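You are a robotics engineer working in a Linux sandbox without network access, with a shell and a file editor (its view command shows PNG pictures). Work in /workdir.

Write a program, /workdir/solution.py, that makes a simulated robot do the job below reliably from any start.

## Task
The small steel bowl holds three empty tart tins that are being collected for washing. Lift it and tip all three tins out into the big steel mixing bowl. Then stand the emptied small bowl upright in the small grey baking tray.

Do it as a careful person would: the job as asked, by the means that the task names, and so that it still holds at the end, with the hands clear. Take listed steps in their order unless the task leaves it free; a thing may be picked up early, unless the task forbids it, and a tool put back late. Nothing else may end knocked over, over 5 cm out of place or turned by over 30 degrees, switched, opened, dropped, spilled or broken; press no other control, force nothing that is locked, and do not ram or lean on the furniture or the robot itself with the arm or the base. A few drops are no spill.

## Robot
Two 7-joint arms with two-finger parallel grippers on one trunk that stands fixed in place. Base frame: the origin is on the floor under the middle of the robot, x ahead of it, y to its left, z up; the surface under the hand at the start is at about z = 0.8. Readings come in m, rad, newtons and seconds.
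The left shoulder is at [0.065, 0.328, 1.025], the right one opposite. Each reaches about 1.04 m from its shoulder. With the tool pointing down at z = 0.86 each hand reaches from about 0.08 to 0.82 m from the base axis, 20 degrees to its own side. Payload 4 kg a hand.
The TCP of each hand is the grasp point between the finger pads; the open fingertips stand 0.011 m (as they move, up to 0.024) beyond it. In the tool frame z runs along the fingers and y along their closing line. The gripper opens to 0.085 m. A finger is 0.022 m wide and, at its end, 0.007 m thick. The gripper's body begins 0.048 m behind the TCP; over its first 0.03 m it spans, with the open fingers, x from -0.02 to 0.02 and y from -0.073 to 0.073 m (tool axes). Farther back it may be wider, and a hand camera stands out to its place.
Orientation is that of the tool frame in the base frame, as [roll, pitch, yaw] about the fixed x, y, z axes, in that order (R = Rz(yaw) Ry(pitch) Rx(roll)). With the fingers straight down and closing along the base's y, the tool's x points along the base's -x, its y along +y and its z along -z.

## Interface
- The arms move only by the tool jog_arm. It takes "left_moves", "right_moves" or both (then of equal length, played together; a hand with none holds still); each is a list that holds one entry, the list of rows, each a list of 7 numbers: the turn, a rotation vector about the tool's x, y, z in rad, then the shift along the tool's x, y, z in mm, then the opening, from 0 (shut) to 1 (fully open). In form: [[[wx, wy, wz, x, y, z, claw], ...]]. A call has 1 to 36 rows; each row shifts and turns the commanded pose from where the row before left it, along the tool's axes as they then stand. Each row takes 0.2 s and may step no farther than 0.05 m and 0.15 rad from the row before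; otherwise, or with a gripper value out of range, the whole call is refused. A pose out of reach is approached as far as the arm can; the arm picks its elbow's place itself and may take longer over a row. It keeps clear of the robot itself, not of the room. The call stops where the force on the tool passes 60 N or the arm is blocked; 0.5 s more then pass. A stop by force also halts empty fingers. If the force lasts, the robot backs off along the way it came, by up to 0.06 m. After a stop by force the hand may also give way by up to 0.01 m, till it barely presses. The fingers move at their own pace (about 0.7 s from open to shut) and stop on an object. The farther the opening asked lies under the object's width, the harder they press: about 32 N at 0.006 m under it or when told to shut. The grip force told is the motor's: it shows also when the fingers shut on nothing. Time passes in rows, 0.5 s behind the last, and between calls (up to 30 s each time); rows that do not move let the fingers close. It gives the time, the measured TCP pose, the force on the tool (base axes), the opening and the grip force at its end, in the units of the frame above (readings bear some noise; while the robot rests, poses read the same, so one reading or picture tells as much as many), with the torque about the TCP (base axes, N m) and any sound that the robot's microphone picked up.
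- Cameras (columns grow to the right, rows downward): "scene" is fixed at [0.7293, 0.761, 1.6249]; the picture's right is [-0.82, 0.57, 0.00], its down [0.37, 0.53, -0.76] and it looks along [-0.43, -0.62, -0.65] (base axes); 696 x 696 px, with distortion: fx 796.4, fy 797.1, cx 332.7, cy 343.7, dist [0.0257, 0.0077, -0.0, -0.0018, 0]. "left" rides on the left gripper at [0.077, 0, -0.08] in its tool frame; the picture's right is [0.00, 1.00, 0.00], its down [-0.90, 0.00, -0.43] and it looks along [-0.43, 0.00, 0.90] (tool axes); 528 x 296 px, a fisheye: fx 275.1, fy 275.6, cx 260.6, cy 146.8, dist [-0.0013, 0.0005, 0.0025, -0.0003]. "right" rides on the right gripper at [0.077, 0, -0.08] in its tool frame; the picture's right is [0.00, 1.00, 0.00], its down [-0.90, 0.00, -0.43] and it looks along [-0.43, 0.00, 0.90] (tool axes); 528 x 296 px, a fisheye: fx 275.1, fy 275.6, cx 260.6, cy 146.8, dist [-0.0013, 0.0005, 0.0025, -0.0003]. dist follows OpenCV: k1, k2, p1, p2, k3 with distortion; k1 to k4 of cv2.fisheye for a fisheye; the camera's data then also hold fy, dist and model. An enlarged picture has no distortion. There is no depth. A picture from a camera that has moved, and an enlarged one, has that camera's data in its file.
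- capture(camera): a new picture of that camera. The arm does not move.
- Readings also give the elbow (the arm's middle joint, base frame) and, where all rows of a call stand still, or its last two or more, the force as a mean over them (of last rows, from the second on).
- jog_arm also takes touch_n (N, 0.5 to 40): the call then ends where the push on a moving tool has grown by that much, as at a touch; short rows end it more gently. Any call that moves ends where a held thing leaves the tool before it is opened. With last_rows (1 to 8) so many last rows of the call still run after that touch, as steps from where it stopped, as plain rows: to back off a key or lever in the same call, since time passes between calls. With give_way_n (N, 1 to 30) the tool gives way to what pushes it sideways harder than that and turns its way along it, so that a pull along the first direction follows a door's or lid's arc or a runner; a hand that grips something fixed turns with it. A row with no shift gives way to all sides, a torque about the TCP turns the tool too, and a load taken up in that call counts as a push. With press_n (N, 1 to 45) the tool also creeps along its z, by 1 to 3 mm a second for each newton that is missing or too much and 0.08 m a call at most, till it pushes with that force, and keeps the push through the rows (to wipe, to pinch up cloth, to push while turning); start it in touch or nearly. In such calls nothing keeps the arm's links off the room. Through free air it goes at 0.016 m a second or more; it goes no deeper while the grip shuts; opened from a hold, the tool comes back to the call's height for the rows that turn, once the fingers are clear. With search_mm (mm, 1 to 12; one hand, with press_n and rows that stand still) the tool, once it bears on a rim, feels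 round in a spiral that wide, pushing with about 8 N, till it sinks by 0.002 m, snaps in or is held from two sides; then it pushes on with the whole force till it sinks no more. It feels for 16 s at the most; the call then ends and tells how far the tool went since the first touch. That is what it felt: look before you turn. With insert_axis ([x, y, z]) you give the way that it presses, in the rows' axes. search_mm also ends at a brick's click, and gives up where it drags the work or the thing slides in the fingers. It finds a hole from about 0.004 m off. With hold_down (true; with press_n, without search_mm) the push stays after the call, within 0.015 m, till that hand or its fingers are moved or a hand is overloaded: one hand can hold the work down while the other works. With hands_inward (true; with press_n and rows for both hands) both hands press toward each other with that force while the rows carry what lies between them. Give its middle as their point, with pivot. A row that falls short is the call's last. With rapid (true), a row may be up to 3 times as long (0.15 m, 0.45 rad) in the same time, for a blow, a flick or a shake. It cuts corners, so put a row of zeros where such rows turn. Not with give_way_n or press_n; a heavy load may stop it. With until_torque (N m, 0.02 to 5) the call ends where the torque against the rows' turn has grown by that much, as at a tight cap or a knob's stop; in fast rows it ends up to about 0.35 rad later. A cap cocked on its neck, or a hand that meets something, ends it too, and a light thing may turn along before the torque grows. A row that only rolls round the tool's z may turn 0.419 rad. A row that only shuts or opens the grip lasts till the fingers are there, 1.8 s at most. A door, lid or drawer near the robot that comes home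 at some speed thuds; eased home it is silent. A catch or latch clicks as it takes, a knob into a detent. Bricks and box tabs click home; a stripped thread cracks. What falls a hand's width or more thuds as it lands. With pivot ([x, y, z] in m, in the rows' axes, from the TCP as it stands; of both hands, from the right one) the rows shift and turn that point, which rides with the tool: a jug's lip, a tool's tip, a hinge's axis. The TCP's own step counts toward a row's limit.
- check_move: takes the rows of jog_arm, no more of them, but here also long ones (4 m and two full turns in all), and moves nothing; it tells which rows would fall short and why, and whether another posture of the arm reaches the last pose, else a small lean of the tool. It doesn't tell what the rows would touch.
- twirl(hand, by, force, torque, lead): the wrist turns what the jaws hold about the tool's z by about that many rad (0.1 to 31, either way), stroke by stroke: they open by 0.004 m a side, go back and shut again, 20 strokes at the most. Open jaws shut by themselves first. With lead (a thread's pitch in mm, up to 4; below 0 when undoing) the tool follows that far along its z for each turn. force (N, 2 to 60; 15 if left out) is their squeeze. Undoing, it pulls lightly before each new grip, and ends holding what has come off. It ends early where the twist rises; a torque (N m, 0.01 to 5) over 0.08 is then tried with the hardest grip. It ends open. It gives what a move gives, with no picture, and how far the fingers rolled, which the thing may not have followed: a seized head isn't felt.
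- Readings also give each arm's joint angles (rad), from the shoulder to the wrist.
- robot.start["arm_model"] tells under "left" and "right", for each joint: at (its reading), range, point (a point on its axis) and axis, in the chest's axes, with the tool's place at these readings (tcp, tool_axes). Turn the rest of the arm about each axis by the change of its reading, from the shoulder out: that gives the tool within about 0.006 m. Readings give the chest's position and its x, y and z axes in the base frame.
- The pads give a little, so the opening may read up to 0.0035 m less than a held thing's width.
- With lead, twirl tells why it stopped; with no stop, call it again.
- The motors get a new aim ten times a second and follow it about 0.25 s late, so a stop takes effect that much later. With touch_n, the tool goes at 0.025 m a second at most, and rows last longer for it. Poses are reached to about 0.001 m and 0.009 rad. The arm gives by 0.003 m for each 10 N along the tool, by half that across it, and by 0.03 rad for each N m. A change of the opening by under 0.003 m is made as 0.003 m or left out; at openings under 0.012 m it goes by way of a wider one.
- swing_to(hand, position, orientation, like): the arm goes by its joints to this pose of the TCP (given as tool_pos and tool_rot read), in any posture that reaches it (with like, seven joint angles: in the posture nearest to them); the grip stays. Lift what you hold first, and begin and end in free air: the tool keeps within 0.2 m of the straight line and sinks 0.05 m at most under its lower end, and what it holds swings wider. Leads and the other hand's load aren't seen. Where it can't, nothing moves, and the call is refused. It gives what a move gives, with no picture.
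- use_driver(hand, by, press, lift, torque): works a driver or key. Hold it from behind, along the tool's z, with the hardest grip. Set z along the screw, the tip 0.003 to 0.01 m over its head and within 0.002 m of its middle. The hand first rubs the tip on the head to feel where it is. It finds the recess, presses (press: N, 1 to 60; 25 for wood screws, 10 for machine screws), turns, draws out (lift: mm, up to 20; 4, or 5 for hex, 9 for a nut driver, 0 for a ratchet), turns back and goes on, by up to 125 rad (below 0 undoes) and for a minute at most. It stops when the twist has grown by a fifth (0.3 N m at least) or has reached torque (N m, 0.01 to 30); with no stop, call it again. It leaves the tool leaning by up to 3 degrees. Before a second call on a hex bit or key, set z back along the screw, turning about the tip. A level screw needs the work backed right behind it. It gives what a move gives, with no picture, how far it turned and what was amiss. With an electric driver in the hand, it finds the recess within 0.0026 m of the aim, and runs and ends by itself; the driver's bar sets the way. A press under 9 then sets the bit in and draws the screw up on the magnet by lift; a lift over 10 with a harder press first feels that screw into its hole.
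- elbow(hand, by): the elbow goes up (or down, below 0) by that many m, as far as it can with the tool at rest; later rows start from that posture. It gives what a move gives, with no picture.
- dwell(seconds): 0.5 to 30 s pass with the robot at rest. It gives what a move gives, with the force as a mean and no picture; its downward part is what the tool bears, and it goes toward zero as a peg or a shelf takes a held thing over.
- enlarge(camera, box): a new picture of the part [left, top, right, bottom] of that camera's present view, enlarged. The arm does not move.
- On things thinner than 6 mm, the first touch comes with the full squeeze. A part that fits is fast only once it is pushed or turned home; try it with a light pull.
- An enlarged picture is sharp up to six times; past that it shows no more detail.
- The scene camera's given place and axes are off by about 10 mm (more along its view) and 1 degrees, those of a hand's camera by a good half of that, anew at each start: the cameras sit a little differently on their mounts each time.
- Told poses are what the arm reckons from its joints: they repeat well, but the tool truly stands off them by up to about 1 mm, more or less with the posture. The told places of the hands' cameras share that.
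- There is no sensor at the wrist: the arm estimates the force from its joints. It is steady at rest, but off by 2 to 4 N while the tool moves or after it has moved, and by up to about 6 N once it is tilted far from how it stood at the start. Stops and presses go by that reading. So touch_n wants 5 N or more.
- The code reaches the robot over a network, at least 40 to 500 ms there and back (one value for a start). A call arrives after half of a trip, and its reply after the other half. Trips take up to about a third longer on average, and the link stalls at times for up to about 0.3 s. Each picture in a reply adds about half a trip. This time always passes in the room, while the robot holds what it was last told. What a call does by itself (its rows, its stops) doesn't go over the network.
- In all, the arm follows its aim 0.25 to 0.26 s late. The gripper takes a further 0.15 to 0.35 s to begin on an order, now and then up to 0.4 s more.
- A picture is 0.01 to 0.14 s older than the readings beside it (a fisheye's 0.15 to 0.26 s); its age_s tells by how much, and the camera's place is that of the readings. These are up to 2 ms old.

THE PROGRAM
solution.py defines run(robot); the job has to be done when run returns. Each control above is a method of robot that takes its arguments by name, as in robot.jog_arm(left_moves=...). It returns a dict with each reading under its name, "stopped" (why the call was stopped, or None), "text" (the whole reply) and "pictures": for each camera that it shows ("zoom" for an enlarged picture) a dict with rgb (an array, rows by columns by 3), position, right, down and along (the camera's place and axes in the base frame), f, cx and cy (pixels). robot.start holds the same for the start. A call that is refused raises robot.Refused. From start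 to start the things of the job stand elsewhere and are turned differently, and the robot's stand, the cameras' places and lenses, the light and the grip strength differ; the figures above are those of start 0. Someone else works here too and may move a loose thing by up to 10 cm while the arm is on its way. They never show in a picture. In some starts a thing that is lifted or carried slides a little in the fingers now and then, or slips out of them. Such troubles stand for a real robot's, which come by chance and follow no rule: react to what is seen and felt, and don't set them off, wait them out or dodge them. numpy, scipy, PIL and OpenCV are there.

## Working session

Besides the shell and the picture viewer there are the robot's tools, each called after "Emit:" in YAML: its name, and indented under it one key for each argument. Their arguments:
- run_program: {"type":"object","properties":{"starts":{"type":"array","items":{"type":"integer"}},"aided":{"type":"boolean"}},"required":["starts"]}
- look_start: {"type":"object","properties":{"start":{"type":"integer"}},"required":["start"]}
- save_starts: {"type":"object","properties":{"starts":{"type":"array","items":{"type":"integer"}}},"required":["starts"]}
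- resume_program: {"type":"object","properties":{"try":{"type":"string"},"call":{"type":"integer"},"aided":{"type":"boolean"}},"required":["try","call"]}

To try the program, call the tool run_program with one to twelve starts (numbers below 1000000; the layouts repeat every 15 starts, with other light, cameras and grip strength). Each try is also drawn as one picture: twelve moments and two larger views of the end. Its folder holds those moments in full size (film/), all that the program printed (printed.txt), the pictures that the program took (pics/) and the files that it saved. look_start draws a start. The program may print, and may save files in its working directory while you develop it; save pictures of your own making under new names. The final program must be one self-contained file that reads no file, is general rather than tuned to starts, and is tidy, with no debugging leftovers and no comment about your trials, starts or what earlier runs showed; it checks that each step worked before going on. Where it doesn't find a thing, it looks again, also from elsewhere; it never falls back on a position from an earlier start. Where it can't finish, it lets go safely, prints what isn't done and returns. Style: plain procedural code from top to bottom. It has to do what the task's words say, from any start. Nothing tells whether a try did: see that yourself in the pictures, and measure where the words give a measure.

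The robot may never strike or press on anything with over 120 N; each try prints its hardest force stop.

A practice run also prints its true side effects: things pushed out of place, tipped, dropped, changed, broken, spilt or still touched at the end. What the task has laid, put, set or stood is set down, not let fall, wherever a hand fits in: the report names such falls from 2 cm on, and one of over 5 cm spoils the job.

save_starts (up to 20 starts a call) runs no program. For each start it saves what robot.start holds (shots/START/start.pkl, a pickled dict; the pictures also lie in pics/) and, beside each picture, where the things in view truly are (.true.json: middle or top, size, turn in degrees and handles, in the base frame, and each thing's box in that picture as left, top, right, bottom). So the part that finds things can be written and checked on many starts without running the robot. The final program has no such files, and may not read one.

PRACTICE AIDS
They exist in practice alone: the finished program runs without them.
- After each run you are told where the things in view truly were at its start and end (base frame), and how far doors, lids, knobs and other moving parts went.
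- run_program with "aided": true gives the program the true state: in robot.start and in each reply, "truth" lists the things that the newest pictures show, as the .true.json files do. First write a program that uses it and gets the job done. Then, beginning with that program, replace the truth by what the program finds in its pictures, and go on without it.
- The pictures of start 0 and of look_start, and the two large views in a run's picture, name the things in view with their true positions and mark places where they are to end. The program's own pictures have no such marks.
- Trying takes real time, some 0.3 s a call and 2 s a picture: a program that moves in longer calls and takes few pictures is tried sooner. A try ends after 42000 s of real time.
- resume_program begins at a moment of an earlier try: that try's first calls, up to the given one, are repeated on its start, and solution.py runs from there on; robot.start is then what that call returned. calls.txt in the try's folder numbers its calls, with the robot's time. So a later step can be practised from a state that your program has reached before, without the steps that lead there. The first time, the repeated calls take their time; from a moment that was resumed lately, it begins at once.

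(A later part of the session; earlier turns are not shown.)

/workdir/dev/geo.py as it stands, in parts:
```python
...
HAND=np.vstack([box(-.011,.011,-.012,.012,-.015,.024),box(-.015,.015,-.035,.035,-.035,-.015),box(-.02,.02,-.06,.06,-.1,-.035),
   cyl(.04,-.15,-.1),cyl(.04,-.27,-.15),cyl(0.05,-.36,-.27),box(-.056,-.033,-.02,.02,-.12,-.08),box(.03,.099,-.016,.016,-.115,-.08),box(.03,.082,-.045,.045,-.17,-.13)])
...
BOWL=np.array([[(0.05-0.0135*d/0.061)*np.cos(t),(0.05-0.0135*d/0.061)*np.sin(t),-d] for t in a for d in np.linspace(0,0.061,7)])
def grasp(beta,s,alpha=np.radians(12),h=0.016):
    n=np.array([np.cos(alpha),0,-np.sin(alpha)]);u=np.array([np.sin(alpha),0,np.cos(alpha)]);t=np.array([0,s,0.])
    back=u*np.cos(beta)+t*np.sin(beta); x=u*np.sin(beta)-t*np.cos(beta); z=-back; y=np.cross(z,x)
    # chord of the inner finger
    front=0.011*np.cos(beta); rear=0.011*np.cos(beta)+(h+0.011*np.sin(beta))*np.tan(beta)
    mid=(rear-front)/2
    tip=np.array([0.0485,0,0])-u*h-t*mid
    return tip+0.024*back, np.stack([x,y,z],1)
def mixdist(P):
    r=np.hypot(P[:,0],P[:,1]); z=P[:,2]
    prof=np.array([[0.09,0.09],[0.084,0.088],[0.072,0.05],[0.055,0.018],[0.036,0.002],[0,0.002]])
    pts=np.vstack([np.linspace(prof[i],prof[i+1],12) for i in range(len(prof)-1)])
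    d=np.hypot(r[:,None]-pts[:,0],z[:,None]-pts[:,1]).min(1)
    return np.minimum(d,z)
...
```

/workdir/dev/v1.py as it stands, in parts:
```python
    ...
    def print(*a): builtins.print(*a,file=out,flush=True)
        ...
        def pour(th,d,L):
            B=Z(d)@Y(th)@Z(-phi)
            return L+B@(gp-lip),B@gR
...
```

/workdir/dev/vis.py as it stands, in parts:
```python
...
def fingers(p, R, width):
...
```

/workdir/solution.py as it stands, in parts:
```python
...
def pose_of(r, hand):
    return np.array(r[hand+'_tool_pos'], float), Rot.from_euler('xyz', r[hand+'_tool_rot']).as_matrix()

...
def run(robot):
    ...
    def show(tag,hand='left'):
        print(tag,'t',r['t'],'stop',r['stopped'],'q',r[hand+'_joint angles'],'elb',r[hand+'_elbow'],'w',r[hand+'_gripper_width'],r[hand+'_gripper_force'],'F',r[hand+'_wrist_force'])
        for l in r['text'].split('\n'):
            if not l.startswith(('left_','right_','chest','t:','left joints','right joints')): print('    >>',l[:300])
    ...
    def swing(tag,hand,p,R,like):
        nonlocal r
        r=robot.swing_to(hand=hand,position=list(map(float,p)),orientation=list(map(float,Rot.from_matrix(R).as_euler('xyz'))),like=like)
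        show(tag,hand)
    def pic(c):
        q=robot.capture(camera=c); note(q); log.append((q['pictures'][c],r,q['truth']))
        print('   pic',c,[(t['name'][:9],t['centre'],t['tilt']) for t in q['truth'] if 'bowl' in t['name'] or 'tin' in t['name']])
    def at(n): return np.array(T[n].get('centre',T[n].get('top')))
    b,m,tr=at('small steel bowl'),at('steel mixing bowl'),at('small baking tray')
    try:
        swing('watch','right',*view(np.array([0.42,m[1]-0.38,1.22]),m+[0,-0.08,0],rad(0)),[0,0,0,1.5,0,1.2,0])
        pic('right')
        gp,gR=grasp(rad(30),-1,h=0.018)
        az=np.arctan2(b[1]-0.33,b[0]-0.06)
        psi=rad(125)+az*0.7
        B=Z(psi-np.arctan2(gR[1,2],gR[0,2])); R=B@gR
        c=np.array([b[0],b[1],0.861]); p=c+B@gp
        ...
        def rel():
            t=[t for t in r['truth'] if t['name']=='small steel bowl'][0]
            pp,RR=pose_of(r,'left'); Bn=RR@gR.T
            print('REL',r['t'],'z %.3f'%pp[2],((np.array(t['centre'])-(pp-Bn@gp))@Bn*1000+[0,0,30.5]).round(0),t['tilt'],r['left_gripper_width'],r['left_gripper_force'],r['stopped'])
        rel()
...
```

```bash
cd /workdir; cat > dev/t7.py <<'E'
import sys; sys.path.insert(0,'dev')
from geo import *
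p,R=grasp(np.radians(30),-1,h=0.018); H=HAND@R.T+p
print(p,R.round(3),np.degrees(np.arctan2(R[1,2],R[0,2])))
for phi in (130,):
  for off in (-0.01,0,0.01,0.02):
    out=[]
    for th in (0,30,45,60,75,90,100,110,125):
        f=np.radians(phi)
        Rb=(Rot.from_euler('y',np.radians(th))*Rot.from_euler('z',-f)).as_matrix()
        lip=np.array([0.05*np.cos(f),0.05*np.sin(f),0])
        P=(np.vstack([H,BOWL])-lip)@Rb.T+[off,0,0]
        for z in np.arange(0.25,0.03,-0.002):
            Q=P+[0,0,z]; far=np.hypot(Q[:,0],Q[:,1])>0.125
            if mixdist(Q).min()<0.02 or (far.any() and Q[far,2].min()<0.135): break
        W=((p-0.31*R[:,2])-lip)@Rb.T
        out.append('%d: %.3f w%.2f'%(th,z,W[2]+z))
    print(phi,off,' | '.join(out))
E
python3 dev/t7.py
```

```text
[ 0.04907895 -0.00521613  0.00272376] [[ 0.104  0.978 -0.18 ]
 [ 0.866  0.     0.5  ]
 [ 0.489 -0.208 -0.847]] 109.80463879385981
130 -0.01 0: 0.170 w0.44 | 30: 0.142 w0.49 | 45: 0.130 w0.49 | 60: 0.120 w0.46 | 75: 0.106 w0.41 | 90: 0.088 w0.33 | 100: 0.100 w0.29 | 110: 0.122 w0.26 | 125: 0.170 w0.21
130 0 0: 0.170 w0.44 | 30: 0.138 w0.49 | 45: 0.124 w0.48 | 60: 0.110 w0.45 | 75: 0.094 w0.39 | 90: 0.078 w0.32 | 100: 0.100 w0.29 | 110: 0.122 w0.26 | 125: 0.170 w0.21
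130 0.01 0: 0.166 w0.43 | 30: 0.132 w0.48 | 45: 0.116 w0.47 | 60: 0.100 w0.44 | 75: 0.080 w0.38 | 90: 0.078 w0.32 | 100: 0.100 w0.29 | 110: 0.122 w0.26 | 125: 0.170 w0.21
130 0.02 0: 0.158 w0.42 | 30: 0.126 w0.48 | 45: 0.108 w0.47 | 60: 0.088 w0.43 | 75: 0.056 w0.36 | 90: 0.078 w0.32 | 100: 0.100 w0.29 | 110: 0.122 w0.26 | 125: 0.170 w0.21
```

```bash
cd /workdir; cat > dev/main.py <<'E'
"""Tip the tart tins from the small steel bowl into the mixing bowl, then stand the small bowl in the tray.

The left hand pinches the small bowl's wall at a slant, so that the hand stays above the mixing bowl
while it tips. The right hand stands aside and lends its camera. Things are found by matching their
rims, whose sizes are known, in top views computed from the pictures.
"""
import cv2
import numpy as np
from numpy import radians
from scipy.spatial.transform import Rotation

# The things (m).
TABLE_Z = 0.80
WORK_AREA = ((0.10, 0.62), (-0.60, 0.65))
CLUTTER_H = 0.125
SMALL_R, SMALL_FOOT_R, SMALL_H = 0.050, 0.037, 0.061
BIG_R, BIG_H = 0.090, 0.090
TRAY_L, TRAY_W, TRAY_H, TRAY_FLOOR = 0.24, 0.17, 0.016, 0.003

# The robot (m, tool axes where it concerns the hand).
LEFT_SHOULDER = np.array([0.065, 0.328])
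CAMERA_PLACE, CAMERA_LEAN = np.array([0.077, 0.0, -0.08]), radians(25.5)
PAD_HALF_WIDTH, PAD_THICKNESS, PAD_ENDS, SHUT_TIP = 0.011, 0.0065, (0.010, -0.025), 0.024
OPEN, ASTRIDE, SHUT = 1.0, 0.5, 0.0

# The grip and the pour.
SLANT, GRIP_DEPTH = radians(30), 0.018
LIP_ANGLE = radians(135)                    # round the rim from the fingers to where the tins leave
POUR_WAYS = radians([55, 70, 40, 85, 25, 100])
HOVER_TILT = radians(30)
LIP_TILTS = radians([30, 45, 60, 75, 90, 100, 110, 125])
LIP_HEIGHTS = np.array([0.160, 0.130, 0.110, 0.095, 0.086, 0.094, 0.114, 0.160])
CARRY_Z = TABLE_Z + CLUTTER_H + SMALL_H + 0.005

FOUND, GLIMPSED = 0.5, 0.3                  # match scores


class Trouble(Exception):
    """The job cannot go on."""


class Dropped(Exception):
    """The small bowl is no longer in the hand."""


# ---------------------------------------------------------------- geometry

def turn(axis, angle):
    return Rotation.from_euler(axis, angle).as_matrix()


def angle_between(a, b):
    return Rotation.from_matrix(a.T @ b).magnitude()


def apart(a, b):
    """Distance in the table's plane."""
    return float(np.hypot(a[0] - b[0], a[1] - b[1]))


def toward(azimuth):
    return np.array([np.cos(azimuth), np.sin(azimuth), 0.0])


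def circle(radius, z=0.0):
    a = np.linspace(0, 2 * np.pi, 72, endpoint=False)
    return np.stack([radius * np.cos(a), radius * np.sin(a), np.full_like(a, z)], 1)


def block(xs, ys, zs):
    return np.array([[x, y, z] for x in xs for y in ys for z in zs], float)


def wall_pinch():
    """The tool's pose in the bowl's frame (origin in the middle of the rim, x toward the fingers)."""
    flare = np.arctan2(SMALL_R - SMALL_FOOT_R, SMALL_H)
    up, along = np.array([np.sin(flare), 0, np.cos(flare)]), np.array([0.0, 1.0, 0.0])
    z = along * np.sin(SLANT) - up * np.cos(SLANT)
    x = along * np.cos(SLANT) + up * np.sin(SLANT)
    lead = (GRIP_DEPTH + PAD_HALF_WIDTH * np.sin(SLANT)) * np.tan(SLANT) / 2
    tip = np.array([SMALL_R - 0.0015, 0, 0]) - up * GRIP_DEPTH + along * lead
    return tip - SHUT_TIP * z, np.stack([x, np.cross(z, x), z], 1)


PINCH = wall_pinch()
WAY_FROM_HEADING = LIP_ANGLE - np.arctan2(PINCH[1][1, 2], PINCH[1][0, 2])


def tool_for(stance, grip):
    """The tool's pose for a stance of the bowl: x, y, z of its rim's middle, the way its lip faces, its tilt."""
    axes = turn('z', stance[3]) @ turn('y', stance[4]) @ turn('z', -LIP_ANGLE)
    return stance[:3] + axes @ grip[0], axes @ grip[1]


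def pour_stance(big, way, tilt):
    """The stance with the lip over the middle of the mixing bowl, as low as the hand allows."""
    lip = np.array([big[0], big[1], TABLE_Z + np.interp(tilt, LIP_TILTS, LIP_HEIGHTS)])
    return np.r_[lip - turn('z', way) @ turn('y', tilt) @ [SMALL_R, 0, 0], way, tilt]


def easy_heading(place):
    """Where the left fingers best point: back at the shoulder when near it, away from it when far."""
    reach = np.asarray(place[:2]) - LEFT_SHOULDER
    return np.arctan2(reach[1], reach[0]) + radians(np.interp(np.linalg.norm(reach), [0.15, 0.37, 0.62], [125, 120, -20]))


def view_pose(eye, target, heading):
    """The tool's pose that puts its camera at eye, looking at target, with the picture's top toward heading."""
    along = np.subtract(target, eye) / np.linalg.norm(np.subtract(target, eye))
    right = np.cross(along, toward(heading))
    right /= np.linalg.norm(right)
    axes = np.stack([np.cross(right, along), right, along], 1) @ turn('y', CAMERA_LEAN)
    return eye - axes @ CAMERA_PLACE, axes


# ---------------------------------------------------------------- pictures

def project(cam, points):
    d = points - cam['position']
    x, y, z = d @ cam['right'], d @ cam['down'], d @ cam['along']
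    k = cam.get('dist', np.zeros(5))
    if cam.get('model') == 'fisheye':
        r = np.hypot(x, y) + 1e-12
        a = np.arctan2(r, z)
        s = a * np.polyval([k[3], k[2], k[1], k[0], 1], a * a) / r
        u, v = x * s, y * s
    else:
        x, y = x / np.maximum(z, 1e-3), y / np.maximum(z, 1e-3)
        r2 = x * x + y * y
        s = np.polyval([k[4], k[1], k[0], 1], r2)
        u = x * s + 2 * k[2] * x * y + k[3] * (r2 + 2 * x * x)
        v = y * s + k[2] * (r2 + 2 * y * y) + 2 * k[3] * x * y
    pixels = np.stack([cam['cx'] + cam['f'] * u, cam['cy'] + cam.get('fy', cam['f']) * v], -1)
    return np.clip(pixels, -3000, 3000).astype(np.float32)


def sample(image, pixels):
    return cv2.remap(image, pixels, None, cv2.INTER_LINEAR, borderMode=cv2.BORDER_CONSTANT)


def covered(cam, solids):
    """The part of the picture that these convex solids cover."""
    mask = np.zeros(cam['rgb'].shape[:2], np.uint8)
    for points in solids:
        cv2.fillConvexPoly(mask, cv2.convexHull(project(cam, points).round().astype(np.int32)), 1)
    return mask


def without(cam, solids):
    """The picture with what these solids hide marked as unseen."""
    hidden = cv2.dilate(covered(cam, solids), np.ones((11, 11), np.uint8))
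    return dict(cam, seen=cam['seen'] * (1 - hidden))


def prepared(picture):
    """The picture with its logarithmic colours, in which shade and exposure drop out of differences."""
    seen = np.zeros(picture['rgb'].shape[:2], np.float32)
    seen[4:-4, 4:-4] = 1
    return dict(picture, seen=seen, colour=np.log(cv2.GaussianBlur(picture['rgb'].astype(np.float32), (0, 0), 0.7) + 12))


def edge_field(colour, blur, level):
    """Edge strength (0 to 1) times the cosine and the sine of twice the gradient's direction."""
    smooth = cv2.GaussianBlur(colour, (0, 0), blur)
    gx, gy = cv2.Sobel(smooth, -1, 1, 0) / 8, cv2.Sobel(smooth, -1, 0, 1) / 8
    parts = np.dstack([(gx * gx - gy * gy).mean(2), (2 * gx * gy).mean(2), (gx * gx + gy * gy).mean(2)])
    parts = cv2.GaussianBlur(parts, (0, 0), blur)
    return parts[..., :2] / (parts[..., 2:] + level ** 2)


def outline_scores(cam, field, outlines):
    """For each closed outline in space, how well the picture's edges run along its visible part."""
    pixels = project(cam, outlines)
    tx, ty = np.moveaxis(np.roll(pixels, -1, 1) - np.roll(pixels, 1, 1), -1, 0)
    edge, seen = sample(field, pixels), sample(cam['seen'], pixels)
    along = (edge[..., 0] * (ty * ty - tx * tx) - edge[..., 1] * 2 * tx * ty) / (tx * tx + ty * ty + 1e-9)
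    return (along * seen).sum(1) / np.maximum(seen.sum(1), 0.3 * pixels.shape[1])


def climb(score, start, steps, rounds=14):
    """Hill climbing with shrinking random steps; score rates many rows of parameters at once."""
    random = np.random.default_rng(0)
    best = np.array(start, float)
    for scale in np.geomspace(1, 0.1, rounds):
        tries = best + scale * np.asarray(steps) * random.normal(size=(120, len(best)))
        tries[0] = best
        values = score(tries)
        best = tries[values.argmax()]
    return values.max(), best


def finger_solids(pose, width):
    tip = SHUT_TIP - (SHUT_TIP - PAD_ENDS[0]) * (width / 0.085) ** 2
    solids = []
    for side in (1, -1):
        y = side * width / 2
        solids.append(block((-PAD_HALF_WIDTH, PAD_HALF_WIDTH), (y, y + side * 0.013), (tip, -0.03)))
        solids.append(np.vstack([block((-0.015, 0.015), (y, y + side * 0.018), (tip - 0.04,)),
                                 block((-0.02, 0.02), (y, y + side * 0.06), (-0.06,))]))
    return [s @ pose[1].T + pose[0] for s in solids]


def camera_shift(picture, pose, width):
    """How far a hand's camera sits from its told place (tool axes), from where it sees the open pads."""
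    cam = prepared(picture)
    faces = []
    for side in (1, -1):
        x, y = PAD_HALF_WIDTH, side * width / 2
        for other in ((x, y + side * PAD_THICKNESS), (-x, y)):
            corners = np.array([(x, y, PAD_ENDS[0]), (*other, PAD_ENDS[0]), (*other, PAD_ENDS[1]), (x, y, PAD_ENDS[1])])
            sides = zip(corners, np.roll(corners, -1, 0), (5, 14, 5, 14))
            faces.append(np.vstack([np.linspace(a, b, n, endpoint=False) for a, b, n in sides]))
    field = edge_field(cam['colour'], 0.7, 0.035)

    def score(shifts):
        return np.mean([outline_scores(cam, field, (face - shifts[:, None]) @ pose[1].T + pose[0]) for face in faces], 0)

    grid = block(*[np.arange(-0.018, 0.0181, 0.0015)] * 3)
    quality, shift = max((climb(score, grid[i], [0.001] * 3) for i in np.argsort(-score(grid))[:4]), key=lambda fit: fit[0])
    note('shift', quality, shift)
    return shift if quality > FOUND else np.zeros(3)


def top_view(cam, xs, ys, z):
    """The picture as a map of the level z: its edges, how grey and how wooden it is, and what is seen."""
    pixels = project(cam, np.stack(np.meshgrid(xs, ys, [z]), -1)[:, :, 0])
    colour, seen = sample(cam['colour'], pixels), sample(cam['seen'], pixels)
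    red, yellow = colour[..., 0] - colour[..., 1], colour[..., 1] - colour[..., 2]
    wood = np.clip((red - 0.15) / 0.12, 0, 1) * np.clip((0.7 - yellow) / 0.2, 0, 1)
    grey = np.clip((0.27 - red) / 0.12, 0, 1) * np.clip((0.55 - yellow) / 0.2, 0, 1)
    return edge_field(colour, 0.6, 0.035) * seen[..., None], grey * seen, wood * seen, seen


def match(view, distance, cell):
    """Score of a shape at each place of a top view: edges along it, grey inside, wood around.

    The shape is given as the distance from its outline, negative inside."""
    edges, grey, wood, seen = view

    def total(layer, kernel):
        return cv2.filter2D(layer, -1, kernel.astype(np.float32), borderType=cv2.BORDER_CONSTANT)

    def visible(kernel):
        return np.maximum(total(seen, kernel), 0.45 * kernel.sum())

    ny, nx = np.gradient(distance, cell)
    line = np.exp(-(distance / cell) ** 2)
    inside, around = distance < -0.004, (distance > 0.004) & (distance < 0.02)
    sharp = total(edges[..., 0], line * (nx * nx - ny * ny)) + total(edges[..., 1], line * 2 * nx * ny)
    return sharp / visible(line) * (total(grey, inside) / visible(inside)) ** 2 * (0.8 + 0.2 * total(wood, around) / visible(around))


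def best_match(cam, area, levels, cell, size, shape, yaws=(0.0,)):
    """The best score of a shape within the area, with its x, y, z and yaw."""
    n = int((size + 0.02) / cell) + 1
    xs, ys = (np.arange(low - n * cell, high + n * cell, cell) for low, high in area)
    kx, ky = np.meshgrid(*[np.arange(-n, n + 1) * cell] * 2)
    best = (-1.0, None)
    for z in levels:
        view = top_view(cam, xs, ys, z)
        for yaw in yaws:
            distance = shape(kx * np.cos(yaw) + ky * np.sin(yaw), ky * np.cos(yaw) - kx * np.sin(yaw))
            scores = match(view, distance, cell)[n:-n, n:-n]
            row, column = np.unravel_index(scores.argmax(), scores.shape)
            if scores[row, column] > best[0]:
                best = (float(scores[row, column]), np.array([xs[n + column], ys[n + row], z, yaw]))
    return best


def area_round(place, span):
    return WORK_AREA if place is None else [(c - span, c + span) for c in place[:2]]


def find_rim(cam, near, span, radius, height):
    """Score and middle of an upright bowl's rim."""
    def ring(x, y):
        return np.hypot(x, y) - radius

    z = TABLE_Z + height
    _, rough = best_match(cam, area_round(near, span), z + np.array([-0.006, 0, 0.006]), radius / 28, radius, ring)
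    score, place = best_match(cam, area_round(rough, 0.012), z + np.arange(-0.008, 0.0081, 0.002), radius / 40, radius, ring)
    note('rim', radius, score, place[:3])
    return score, np.array([place[0], place[1], z])


def find_small(cam, near=None, span=0.15):
    return find_rim(cam, near, span, SMALL_R, SMALL_H)


def find_big(cam, near=None, span=0.15):
    return find_rim(cam, near, span, BIG_R, BIG_H)


def find_tray(cam, near=None, span=0.15):
    """Score and x, y, z, yaw of the small tray."""
    def frame(x, y):
        return np.maximum(abs(x) - TRAY_L / 2, abs(y) - TRAY_W / 2)

    fit = best_match(cam, area_round(near, span), [TABLE_Z + TRAY_H], 0.004, np.hypot(TRAY_L, TRAY_W) / 2, frame,
                     radians(np.arange(0, 180, 3)))
    note('tray', *fit)
    return fit


def clutter_cells(cam, bowl):
    """The places round the small bowl that are not seen to be bare table."""
    xs, ys = (np.arange(low, high, 0.004) for low, high in area_round(bowl, 0.22))
    _, _, wood, _ = top_view(cam, xs, ys, TABLE_Z + SMALL_H)
    taken = cv2.morphologyEx((wood < 0.5).astype(np.uint8), cv2.MORPH_OPEN, np.ones((4, 4), np.uint8))
    cells = np.stack(np.meshgrid(xs, ys), -1)[taken > 0]
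    return cells[np.linalg.norm(cells - bowl[:2], axis=1) > SMALL_R + 0.02]


# ---------------------------------------------------------------- moving and looking

def tool_pose(job, hand='left'):
    now = job['now']
    return np.array(now[hand + '_tool_pos']), Rotation.from_euler('xyz', now[hand + '_tool_rot']).as_matrix()


def bowl_pose(job):
    """Middle of the rim and axes of the held bowl."""
    position, axes = tool_pose(job)
    axes = axes @ job['grip'][1].T
    return position - axes @ job['grip'][0], axes


def look(job, camera):
    """A new picture, with a hand camera's place corrected and its own fingers masked."""
    cam = prepared(job['robot'].capture(camera=camera)['pictures'][camera])
    if camera == 'scene':
        return cam
    pose = tool_pose(job, camera)
    cam['position'] = cam['position'] + pose[1] @ job['shifts'][camera]
    return without(cam, finger_solids(pose, job['now'][camera + '_gripper_width']))


def past_bowl(job, cam):
    """The picture with the held bowl masked."""
    if not job['holding']:
        return cam
    middle, axes = bowl_pose(job)
    return without(cam, [np.vstack([circle(SMALL_R + 0.002), circle(SMALL_FOOT_R, -SMALL_H)]) @ axes.T + middle])


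def rows_through(start, poses, claw, step, spin):
    position, axes = start
    rows = []
    for goal, goal_axes in poses:
        rotation = Rotation.from_matrix(axes.T @ goal_axes).as_rotvec()
        n = int(max(np.linalg.norm(goal - position) / step, np.linalg.norm(rotation) / spin)) + 1
        for _ in range(n):
            rows.append([*(rotation / n).tolist(), *(axes.T @ (goal - position) * 1000 / n).tolist(), claw])
            axes = axes @ Rotation.from_rotvec(rotation / n).as_matrix()
        position = goal
    return rows


def reachable(job, poses):
    rows = rows_through(tool_pose(job), poses, job['claw'], 0.5, 1.0)
    text = job['robot'].check_move(left_moves=[rows])['text']
    note('check', text)
    return 'short' not in text


def jog(job, rows, **options):
    """Plays rows on the left hand; True if nothing stopped them."""
    for first in range(0, len(rows), 36):
        job['now'] = job['robot'].jog_arm(left_moves=[rows[first:first + 36]], **options)
        if job['holding'] and job['now']['left_gripper_width'] < 0.001:
            job['holding'] = False
            raise Dropped
        if job['now']['stopped']:
            return False
    return True


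def move(job, poses, step=0.03, spin=0.12, **options):
    """Takes the left hand through the poses; True if it got to the last."""
    free = jog(job, rows_through(tool_pose(job), poses, job['claw'], step, spin), **options)
    position, axes = tool_pose(job)
    return free and np.linalg.norm(position - poses[-1][0]) < 0.006 and angle_between(axes, poses[-1][1]) < 0.05


def set_claw(job, claw):
    job['claw'] = claw
    jog(job, [[0, 0, 0, 0, 0, 0, claw]] * 4)


def swing(job, hand, pose, like):
    """Takes a hand to a pose in free air by its joints; False if the arm cannot."""
    try:
        job['now'] = job['robot'].swing_to(hand=hand, position=pose[0].tolist(), like=like,
                                           orientation=Rotation.from_matrix(pose[1]).as_euler('xyz').tolist())
    except job['robot'].Refused as e:
        note('refused', e)
        return False
    return not job['now']['stopped']


def rise(job):
    """Takes the left hand straight up, clear of all that is on the table."""
    position, axes = tool_pose(job)
    if position[2] < TABLE_Z + 0.24:
        move(job, [(np.array([position[0], position[1], TABLE_Z + 0.25]), axes)])


def look_down_at(job, place):
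    """A picture by the empty left hand from above the place, or None if it cannot get there."""
    rise(job)
    heading = easy_heading(place)
    spot = np.array([place[0], place[1], TABLE_Z]) - 0.07 * toward(heading)
    azimuth = np.arctan2(*(spot[:2] - LEFT_SHOULDER)[::-1])
    like = [0.3 - azimuth, 0.6, 0.5, 1.8, 0.1, 1.2, azimuth - heading]
    if not swing(job, 'left', view_pose(spot + [0, 0, 0.4], spot, heading), [float(q) for q in like]):
        return None
    if job['claw'] != OPEN:
        set_claw(job, OPEN)
    return look(job, 'left')


def locate(job, find, near, cameras):
    """Finds a thing from where the cameras stand: near its last place, else anywhere."""
    cams = []
    for camera in cameras:
        cams.append(past_bowl(job, look(job, camera)))
        score, place = find(cams[-1], near)
        if score > FOUND:
            return place
    if near is not None:
        score, place = max((find(cam) for cam in cams), key=lambda fit: fit[0])
        if score > FOUND:
            return place
    return None


def search_from_above(job, find, guesses):
    """Finds a thing with the empty left hand's camera, at the guesses and then all along the table."""
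    for spot in [*guesses, *[(0.35, y) for y in (0.42, 0.18, -0.08, -0.32)]]:
        cam = look_down_at(job, spot)
        if cam is None:
            continue
        score, place = find(cam, spot, 0.25)
        if score > FOUND:
            return place, cam
    return None, None


# ---------------------------------------------------------------- the steps

def get_ready(job):
    """Puts the right hand aside, looking at the table, and finds the mixing bowl and the tray."""
    for y, x in ((-0.62, 0.40), (-0.58, 0.46), (-0.66, 0.34)):
        if swing(job, 'right', view_pose(np.array([x, y, TABLE_Z + 0.48]), [x - 0.04, y + 0.24, TABLE_Z], 0.0),
                 [-0.9, 0.3, 0.3, 1.5, -0.5, 1.5, 0.9]):
            break
    else:
        raise Trouble('the right hand could not be put aside')
    for key, name, find, cameras in (('big', 'mixing bowl', find_big, ('scene', 'right', 'left')),
                                     ('tray', 'tray', find_tray, ('right', 'scene', 'left'))):
        job[key] = locate(job, find, None, cameras)
        if job[key] is None:
            job[key], _ = search_from_above(job, find, [])
        if job[key] is None:
            raise Trouble(f'the {name} was not found')


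def approach_poses(stance):
    """The pose to look from and the pose with the fingers astride the wall."""
    position, axes = tool_for(stance, PINCH)
    return (position - 0.07 * axes[:, 2], axes), (position, axes)


def choose_grasp(job, bowl, cam):
    """The bowl's stance for a grasp that the arm reaches and that keeps the hand's low parts off other things."""
    cells = clutter_cells(cam, bowl)
    low_parts = block((-0.056, -0.02), (-0.02, 0.02), (-0.12, -0.08)).tolist() + block((0,), (-0.065, 0.065), (-0.04,)).tolist()
    options = []
    for change in radians(np.arange(-45, 91, 15)):
        stance = np.r_[bowl, easy_heading(bowl) + change + WAY_FROM_HEADING, 0]
        position, axes = tool_for(stance, PINCH)
        parts = (low_parts @ axes.T + position)[:4, :2]
        room = np.linalg.norm(parts[:, None] - cells, axis=2).min(initial=0.05)
        options.append((abs(change) + 40 * (0.05 - room), stance))
        note('option', np.degrees(change), room)
    for _, stance in sorted(options, key=lambda option: option[0]):
        if reachable(job, [*approach_poses(stance), tool_for(np.r_[bowl[:2], CARRY_Z, stance[3:]], PINCH)]):
            return stance
    raise Trouble('the small bowl is out of reach')


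def grasp(job, stance):
    """Closes in on the bowl, watching that it stays where it was; True if its wall is then in the fingers."""
    job['claw'] = ASTRIDE
    for _ in range(4):
        if not move(job, approach_poses(stance)[:1]):
            return False
        score, bowl = find_small(look(job, 'left'), stance, 0.04)
        if score < FOUND or apart(bowl, stance) > 0.03:
            return False
        settled = apart(bowl, stance) < 0.008
        stance[:3] = bowl
        if settled:
            break
    if move(job, approach_poses(stance), step=0.01, touch_n=12):
        score, bowl = find_small(look(job, 'left'), stance, 0.02)
        if score > GLIMPSED and apart(bowl, stance) < 0.008:
            set_claw(job, SHUT)
            if 0.002 < job['now']['left_gripper_width'] < 0.012:
                return True
            set_claw(job, ASTRIDE)
    move(job, approach_poses(stance)[:1], step=0.015)
    return False


def pick_up(job):
    """Finds the small bowl, grips its wall and lifts it."""
    for _ in range(5):
        fits = sorted((find_small(look(job, camera)) for camera in ('scene', 'right')), key=lambda fit: -fit[0])
        guesses = [place for score, place in fits if score > GLIMPSED]
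        bowl, cam = search_from_above(job, find_small, guesses)
        if bowl is None:
            raise Trouble('the small bowl was not found standing upright')
        stance = choose_grasp(job, bowl, cam)
        if grasp(job, stance):
            job.update(holding=True, grip=PINCH, stance=stance, home=stance.copy())
            look(job, 'left')
            carry(job, [np.r_[stance[:2], CARRY_Z, stance[3:]]], step=0.02)
            look(job, 'left')
            return
    raise Trouble('the small bowl could not be gripped')


def stances_to(start, goal):
    """Stances from start to goal, tilted only in the half nearer to the tilted end."""
    shares = np.linspace(0, 1, 2 + int(max(apart(start, goal) / 0.08, abs(goal[3] - start[3]) / 0.4)))[1:]
    stances = start + shares[:, None] * (goal - start)
    late = np.clip(2 * shares - (1 if goal[4] > start[4] else 0), 0, 1)
    stances[:, 4] = start[4] + late * (goal[4] - start[4])
    return list(stances)


def poses_for(job, stances):
    return [tool_for(stance, job['grip']) for stance in stances]


def carry(job, stances, **options):
    arrived = move(job, poses_for(job, stances), **options)
    job['stance'] = stances[-1]
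    note('carry', arrived)
    return arrived


def pour_stances(big, way, first, last):
    return [pour_stance(big, way, tilt) for tilt in np.linspace(first, last, 1 + round(abs(last - first) / radians(5)))]


def tip_out(job):
    """Tips the bowl over the mixing bowl."""
    last = radians(110)
    for _ in range(5):
        big = job['big']
        for way in POUR_WAYS:
            there = stances_to(job['stance'], pour_stance(big, way, HOVER_TILT))
            if reachable(job, poses_for(job, there + pour_stances(big, way, HOVER_TILT, last)[::2])):
                break
        else:
            raise Trouble('the arm cannot tip the bowl over the mixing bowl')
        carry(job, there)
        job['big'] = locate(job, find_big, big, ('left', 'scene', 'right'))
        if apart(job['big'], big) < 0.01:
            break
    big = job['big']
    if PARTIAL:
        for tilt in radians([66, 74, 80, 86]):
            carry(job, pour_stances(big, way, HOVER_TILT, tilt)); carry(job, pour_stances(big, way, tilt, HOVER_TILT)[::-1][::2][::-1]); look(job, 'left')
    carry(job, pour_stances(big, way, HOVER_TILT, last))
    jog(job, [[0, 0, 0, 0, 0, 0, SHUT]] * 2)
    look(job, 'left')
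    carry(job, pour_stances(big, way, last, HOVER_TILT)[::2])
    look(job, 'left')
    job['emptied'] = True


def stand_in_tray(job):
    for _ in range(5):
        tray = job['tray']
        for change in radians([0, -20, 20, -40, 40]):
            above = np.r_[tray[:2], CARRY_Z, easy_heading(tray) + change + WAY_FROM_HEADING, 0]
            down = np.r_[tray[:2], TABLE_Z + TRAY_FLOOR + SMALL_H, above[3:]]
            there = stances_to(job['stance'], above)
            if reachable(job, poses_for(job, there + [down])):
                break
        carry(job, there)
        look(job, 'left')
        job['tray'] = locate(job, find_tray, tray, ('right', 'left', 'scene'))
        if apart(job['tray'], tray) < 0.012:
            break
    carry(job, [down + [0, 0, 0.03, 0, 0]], step=0.02)
    look(job, 'left')
    carry(job, [down - [0, 0, 0.005, 0, 0]], step=0.004, touch_n=6)
    look(job, 'left')
    job['holding'] = False
    set_claw(job, ASTRIDE)
    position, axes = tool_pose(job)
    move(job, [(position - 0.07 * axes[:, 2], axes)], step=0.015)
    rise(job)
    cam = look(job, 'left')
    find_small(cam, tray); find_tray(cam, tray)
    look_down_at(job, job['big'])


def run(robot):
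    job = {'robot': robot, 'now': robot.start, 'claw': OPEN, 'holding': False, 'emptied': False}
    job['shifts'] = {hand: camera_shift(robot.start['pictures'][hand], tool_pose(job, hand), robot.start[hand + '_gripper_width'])
                     for hand in ('left', 'right')}
    get_ready(job)
    pick_up(job)
    tip_out(job)
    stand_in_tray(job)
E
cat > dev/tail.py <<'E'


# ======== dev logging
import pickle as _pickle, traceback as _tb
PARTIAL = @PARTIAL@
_out = None
def note(*a):
    if _out:
        np.set_printoptions(precision=3, suppress=True, linewidth=250)
        print('   ', *[round(x, 3) if isinstance(x, (float, np.floating)) else x for x in a], file=_out, flush=True)
class _Proxy:
    def __init__(s, robot):
        s.r = robot; s.start = robot.start; s.Refused = robot.Refused; s.n = 0; s.log = []; s.now = robot.start
    def __getattr__(s, name):
        def f(**k):
            s.n += 1
            r = getattr(s.r, name)(**k)
            tr = [(t['name'][:7], t.get('centre', t.get('top')), t.get('tilt')) for t in r.get('truth', []) if 'bowl' in t['name'] or 'tart tin' in t['name'] or ('tray' in t['name'] and 'top' in t)]
            if 't' in r:
                s.now = r
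                h = k.get('hand', 'left')
                print(s.n, name, len(k['left_moves'][0]) if 'left_moves' in k else h, 't', r['t'], 'p', r[h+'_tool_pos'], 'q', r[h+'_joint angles'], 'ez', r[h+'_elbow'][2], 'w', r['left_gripper_width'], r['left_gripper_force'], 'F', r['left_wrist_force'], 'STOP '+str(r['stopped'])[:110] if r['stopped'] else '', [t for t in tr if t[0]=='small s'] or '', file=_out)
                for l in r['text'].split('\n'):
                    if not l.startswith(('left_', 'right_', 'chest', 't:', 'left joints', 'right joints', 'stopped in', 'stops so')): print('    >>', l[:200], file=_out)
            elif 'pictures' in r and r['pictures']:
                c = k['camera']; print(s.n, name, c, tr, file=_out)
                s.log.append(dict(n=s.n, camera=c, cam=list(r['pictures'].values())[0], now={a: b for a, b in s.now.items() if a not in ('pictures', 'text')}, truth=r.get('truth')))
            _out.flush()
            return r
        return f
_run = run
def run(robot):
    global _out
    _out = open('trace.txt', 'w')
    p = _Proxy(robot)
    try:
        _run(p)
    except Exception:
        _tb.print_exc(file=_out); raise
    finally:
        _pickle.dump(dict(start=robot.start, log=p.log), open('log.pkl', 'wb')); _out.flush()
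E
cat > dev/build.sh <<'E'
#!/bin/bash
cd /workdir; (cat dev/main.py; sed "s/@PARTIAL@/${1:-False}/" dev/tail.py) > solution.py; python3 -c "import solution"
E
chmod +x dev/build.sh; dev/build.sh True
```

```text
(no output)
```

Emit:
run_program:
  starts: [5]
  aided: true

```text
start 5: the program ran to its end; ended at 124 s after 54 calls; force stops 0; side effects: none; picture: runs/006_start5/film.png
truly, at the start (base frame, m): small steel bowl middle [0.418, 0.3, 0.83], turned 55.0 degrees; steel mixing bowl middle [0.384, 0.063, 0.845], turned -138.0 degrees; bright tart tin middle [0.418, 0.3, 0.819], turned 57.0 degrees; small baking tray top [0.448, -0.254, 0.803], turned 97.0 degrees; custard jug middle [0.587, 0.241, 0.86], turned -93.0 degrees; tart shell middle [0.664, 0.08, 0.901], turned -26.0 degrees; tart shell middle [0.709, 0.137, 0.901], turned -48.0 degrees; small baking tray middle [0.448, -0.254, 0.808], turned 97.0 degrees; tart shell middle [0.631, 0.043, 0.841], turned 150.0 degrees; tart shell middle [0.62, -0.084, 0.841], turned 33.0 degrees; tart shell middle [0.692, 0.011, 0.901], turned 161.0 degrees; tart shell middle [0.672, 0.103, 0.841], turned 101.0 degrees; tart shell middle [0.736, 0.07, 0.901], turned -86.0 degrees; tart shell middle [0.651, -0.15, 0.841], turned 63.0 degrees; tart shell middle [0.781, 0.126, 0.901], turned 92.0 degrees; tart shell middle [0.699, -0.202, 0.871], turned -22.0 degrees
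truly, at the end (base frame, m): small steel bowl middle [0.442, -0.26, 0.834], turned -152.0 degrees; steel mixing bowl middle [0.384, 0.063, 0.845], turned -138.0 degrees; bright tart tin middle [0.388, 0.11, 0.838], turned 23.0 degrees; browned tart tin middle [0.402, 0.05, 0.824], turned 20.0 degrees; bright tart tin middle [0.381, 0.06, 0.811], turned -89.0 degrees; small baking tray top [0.448, -0.254, 0.803], turned 97.0 degrees; small baking tray middle [0.448, -0.254, 0.808], turned 97.0 degrees; tart shell middle [0.62, -0.084, 0.841], turned 33.0 degrees; tart shell middle [0.631, 0.043, 0.841], turned 150.0 degrees; tart shell middle [0.664, 0.08, 0.901], turned -26.0 degrees; tart shell middle [0.692, 0.011, 0.901], turned 161.0 degrees; tart shell middle [0.658, -0.141, 0.871], turned -161.0 degrees; tart shell middle [0.651, -0.15, 0.841], turned 63.0 degrees
```

```bash
cd /workdir; d=$(ls -d runs/* | tail -1); grep -v -E 'capture|carry True' $d/trace.txt | cut -c1-235
```

```text
    shift 0.696 [-0.006 -0.005  0.007]
    shift 0.765 [-0.009  0.003  0.012]
1 swing_to right t 6.0 p [0.3574, -0.5747, 1.1882] q [-1.103, 0.246, 0.017, 1.283, -0.559, 1.824, 0.942] ez 1.433 w 0.0853 0.0 F [0.3, 0.4, -0.8]  [('small s', [0.418, 0.3, 0.83], 0)]
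    rim 0.09 0.852 [0.393 0.054 0.882]
    tray 0.885 [ 0.448 -0.244  0.816  1.676]
    rim 0.05 0.968 [0.427 0.285 0.857]
    rim 0.05 0.538 [0.415 0.298 0.869]
6 swing_to left t 27.1 p [0.4691, 0.1893, 1.0951] q [0.819, 0.579, 0.609, 1.073, 0.03, 1.861, -2.217] ez 1.375 w 0.0853 0.2 F [2.7, -0.3, 1.0]  [('small s', [0.418, 0.3, 0.83], 0)]
    rim 0.05 0.972 [0.419 0.297 0.865]
    option -45.0 0.008
    option -30.0 0.025
    option -15.0 0.04
    option 0.0 0.046
    option 15.0 0.013
    option 30.0 0.001
    option 45.0 0.003
    option 60.0 0.002
    option 75.0 0.001
    option 90.0 0.001
    check every row is in reach
9 jog_arm 7 t 31.1 p [0.486, 0.2628, 0.9218] q [0.693, 0.733, 0.506, 1.426, 0.093, 1.415, -1.885] ez 1.3361 w 0.0424 0.3 F [0.0, 0.4, -0.9]  [('small s', [0.418, 0.3, 0.83], 0)]
    rim 0.05 0.982 [0.418 0.3   0.859]
11 jog_arm 9 t 36.0 p [0.4671, 0.3, 0.8637] q [0.661, 0.764, 0.504, 1.607, 0.099, 1.199, -1.876] ez 1.326 w 0.0424 0.1 F [0.7, -0.6, 1.2]  [('small s', [0.418, 0.3, 0.83], 0)]
    rim 0.05 0.968 [0.419 0.3   0.859]
13 jog_arm 4 t 39.4 p [0.4671, 0.2997, 0.864] q [0.663, 0.763, 0.504, 1.607, 0.099, 1.199, -1.878] ez 1.3271 w 0.0061 25.0 F [0.7, -0.5, 1.1]  [('small s', [0.419, 0.301, 0.831], 1)]
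15 jog_arm 7 t 42.8 p [0.4666, 0.2986, 0.9945] q [0.691, 0.588, 0.55, 1.443, 0.161, 1.515, -1.817] ez 1.373 w 0.0061 25.6 F [1.3, 1.1, -1.5]  [('small s', [0.419, 0.3, 0.961], 0)]
    check every row is in reach
18 jog_arm 16 t 48.3 p [0.3747, -0.0258, 1.0068] q [0.925, 0.279, 0.063, 1.686, 0.038, 0.955, -1.066] ez 1.4288 w 0.0057 24.0 F [-0.1, 1.1, -1.3]  [('small s', [0.362, 0.005, 0.956], 27)]
    rim 0.09 0.908 [0.383 0.064 0.884]
    check every row is in reach
21 jog_arm 1 t 50.9 p [0.3664, -0.015, 1.0069] q [0.927, 0.246, 0.061, 1.731, 0.045, 0.939, -1.072] ez 1.433 w 0.0057 24.4 F [1.4, 1.0, -1.0]  [('small s', [0.353, 0.015, 0.956], 27)]
    rim 0.09 0.947 [0.383 0.061 0.888]
23 jog_arm 8 t 54.3 p [0.389, 0.0152, 0.9854] q [0.283, 0.361, -0.056, 1.864, -0.791, 1.016, -0.117] ez 1.4189 w 0.0053 24.1 F [0.4, 0.2, -2.4]  [('small s', [0.357, 0.019, 0.934], 62)]
24 jog_arm 7 t 56.7 p [0.365, -0.0184, 1.0061] q [0.927, 0.255, 0.049, 1.723, 0.054, 0.944, -1.089] ez 1.432 w 0.0053 23.8 F [1.7, -2.3, -1.5]  [('small s', [0.353, 0.012, 0.955], 25)]
26 jog_arm 10 t 60.4 p [0.3955, 0.0258, 0.9821] q [0.162, 0.436, -0.082, 1.866, -0.887, 1.108, 0.019] ez 1.406 w 0.0053 23.4 F [2.6, -1.1, -2.6]  [('small s', [0.36, 0.024, 0.933], 70)]
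27 jog_arm 9 t 63.2 p [0.3658, -0.0191, 1.0067] q [0.916, 0.258, 0.038, 1.716, 0.054, 0.949, -1.087] ez 1.4319 w 0.0053 24.0 F [3.9, 1.3, -0.5]  [('small s', [0.353, 0.012, 0.956], 25)]
29 jog_arm 11 t 67.2 p [0.4007, 0.0335, 0.9796] q [0.082, 0.501, -0.101, 1.864, -0.941, 1.175, 0.103] ez 1.3939 w 0.0053 24.3 F [0.3, 0.6, -3.3]  [('small s', [0.362, 0.027, 0.933], 75)]
30 jog_arm 11 t 70.3 p [0.3646, -0.0187, 1.0064] q [0.913, 0.255, 0.03, 1.721, 0.059, 0.946, -1.089] ez 1.432 w 0.0053 23.4 F [3.0, -1.0, -1.3]  [('small s', [0.352, 0.012, 0.956], 25)]
32 jog_arm 12 t 74.5 p [0.4066, 0.0408, 0.9765] q [0.033, 0.574, -0.093, 1.847, -0.984, 1.257, 0.175] ez 1.3779 w 0.0053 23.9 F [1.6, 0.6, -2.2]  [('small s', [0.365, 0.031, 0.933], 81)]
33 jog_arm 11 t 77.7 p [0.3646, -0.0184, 1.0064] q [0.92, 0.251, 0.044, 1.728, 0.049, 0.939, -1.084] ez 1.4319 w 0.0053 24.0 F [1.3, 0.5, -1.1]  [('small s', [0.352, 0.012, 0.955], 26)]
35 jog_arm 17 t 82.8 p [0.4278, 0.0709, 0.9969] q [-0.162, 0.838, -0.169, 1.731, -1.054, 1.566, 0.243] ez 1.3069 w 0.0053 23.2 F [0.3, -1.9, -2.7]  [('small s', [0.379, 0.047, 0.969], 103)]
36 jog_arm 2 t 84.3 p [0.4274, 0.0706, 0.9967] q [-0.161, 0.836, -0.169, 1.731, -1.054, 1.564, 0.243] ez 1.308 w 0.0053 24.0 F [0.2, -1.8, -2.6]  [('small s', [0.379, 0.047, 0.968], 102)]
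38 jog_arm 17 t 89.5 p [0.3652, -0.0187, 1.0071] q [0.906, 0.251, 0.03, 1.724, 0.052, 0.942, -1.08] ez 1.4319 w 0.0048 22.4 F [1.7, 0.0, -3.7]  [('small s', [0.359, 0.013, 0.955], 21)]
    check every row is in reach
41 jog_arm 20 t 95.9 p [0.4008, -0.2328, 0.9933] q [0.532, 0.641, -0.684, 1.44, 0.368, 0.649, 0.496] ez 1.364 w 0.004 22.5 F [0.8, 1.1, -0.7]  [('small s', [0.447, -0.255, 0.959], 16)]
    tray 0.901 [ 0.45  -0.25   0.816  1.676]
44 jog_arm 5 t 100.1 p [0.3983, -0.2338, 0.8959] q [0.588, 0.747, -0.574, 1.576, 0.44, 0.4, 0.44] ez 1.3359 w 0.004 22.3 F [2.2, -0.2, -0.3]  [('small s', [0.445, -0.256, 0.862], 17)]
46 jog_arm 9 t 103.6 p [0.3998, -0.2344, 0.8767] q [0.611, 0.77, -0.536, 1.595, 0.457, 0.342, 0.426] ez 1.3289 w 0.004 22.0 F [1.2, 0.6, -1.5] STOP stopped in row 8 (left hand): the force on the tool changed by as much as was asked; th
    carry False
48 jog_arm 4 t 106.7 p [0.3997, -0.2344, 0.8767] q [0.604, 0.773, -0.546, 1.588, 0.454, 0.354, 0.433] ez 1.3282 w 0.0428 0.0 F [1.4, -0.3, -1.6]  [('small s', [0.442, -0.26, 0.834], 0)]
49 jog_arm 5 t 108.7 p [0.3903, -0.1973, 0.9361] q [0.485, 0.641, -0.656, 1.651, 0.398, 0.445, 0.48] ez 1.365 w 0.0428 0.2 F [1.4, 0.8, -3.4]  [('small s', [0.442, -0.26, 0.834], 0)]
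50 jog_arm 4 t 110.6 p [0.3906, -0.1983, 1.0499] q [0.424, 0.532, -0.777, 1.447, 0.295, 0.759, 0.55] ez 1.389 w 0.0428 0.1 F [-0.4, -1.5, -1.7]  [('small s', [0.442, -0.26, 0.834], 0)]
    rim 0.05 0.485 [ 0.442 -0.26   0.865]
    tray 0.936 [ 0.45  -0.254  0.816  1.676]
52 swing_to left t 120.5 p [0.3218, -0.0246, 1.0946] q [1.484, 0.48, 0.511, 1.215, 0.185, 1.677, -1.953] ez 1.3959 w 0.0428 0.0 F [3.2, 0.6, -0.7]  [('small s', [0.442, -0.26, 0.834], 0)]
53 jog_arm 4 t 122.9 p [0.3219, -0.0247, 1.0944] q [1.484, 0.482, 0.511, 1.213, 0.185, 1.677, -1.953] ez 1.3959 w 0.0853 0.1 F [3.2, 0.4, -0.8]  [('small s', [0.442, -0.26, 0.834], 0)]
```

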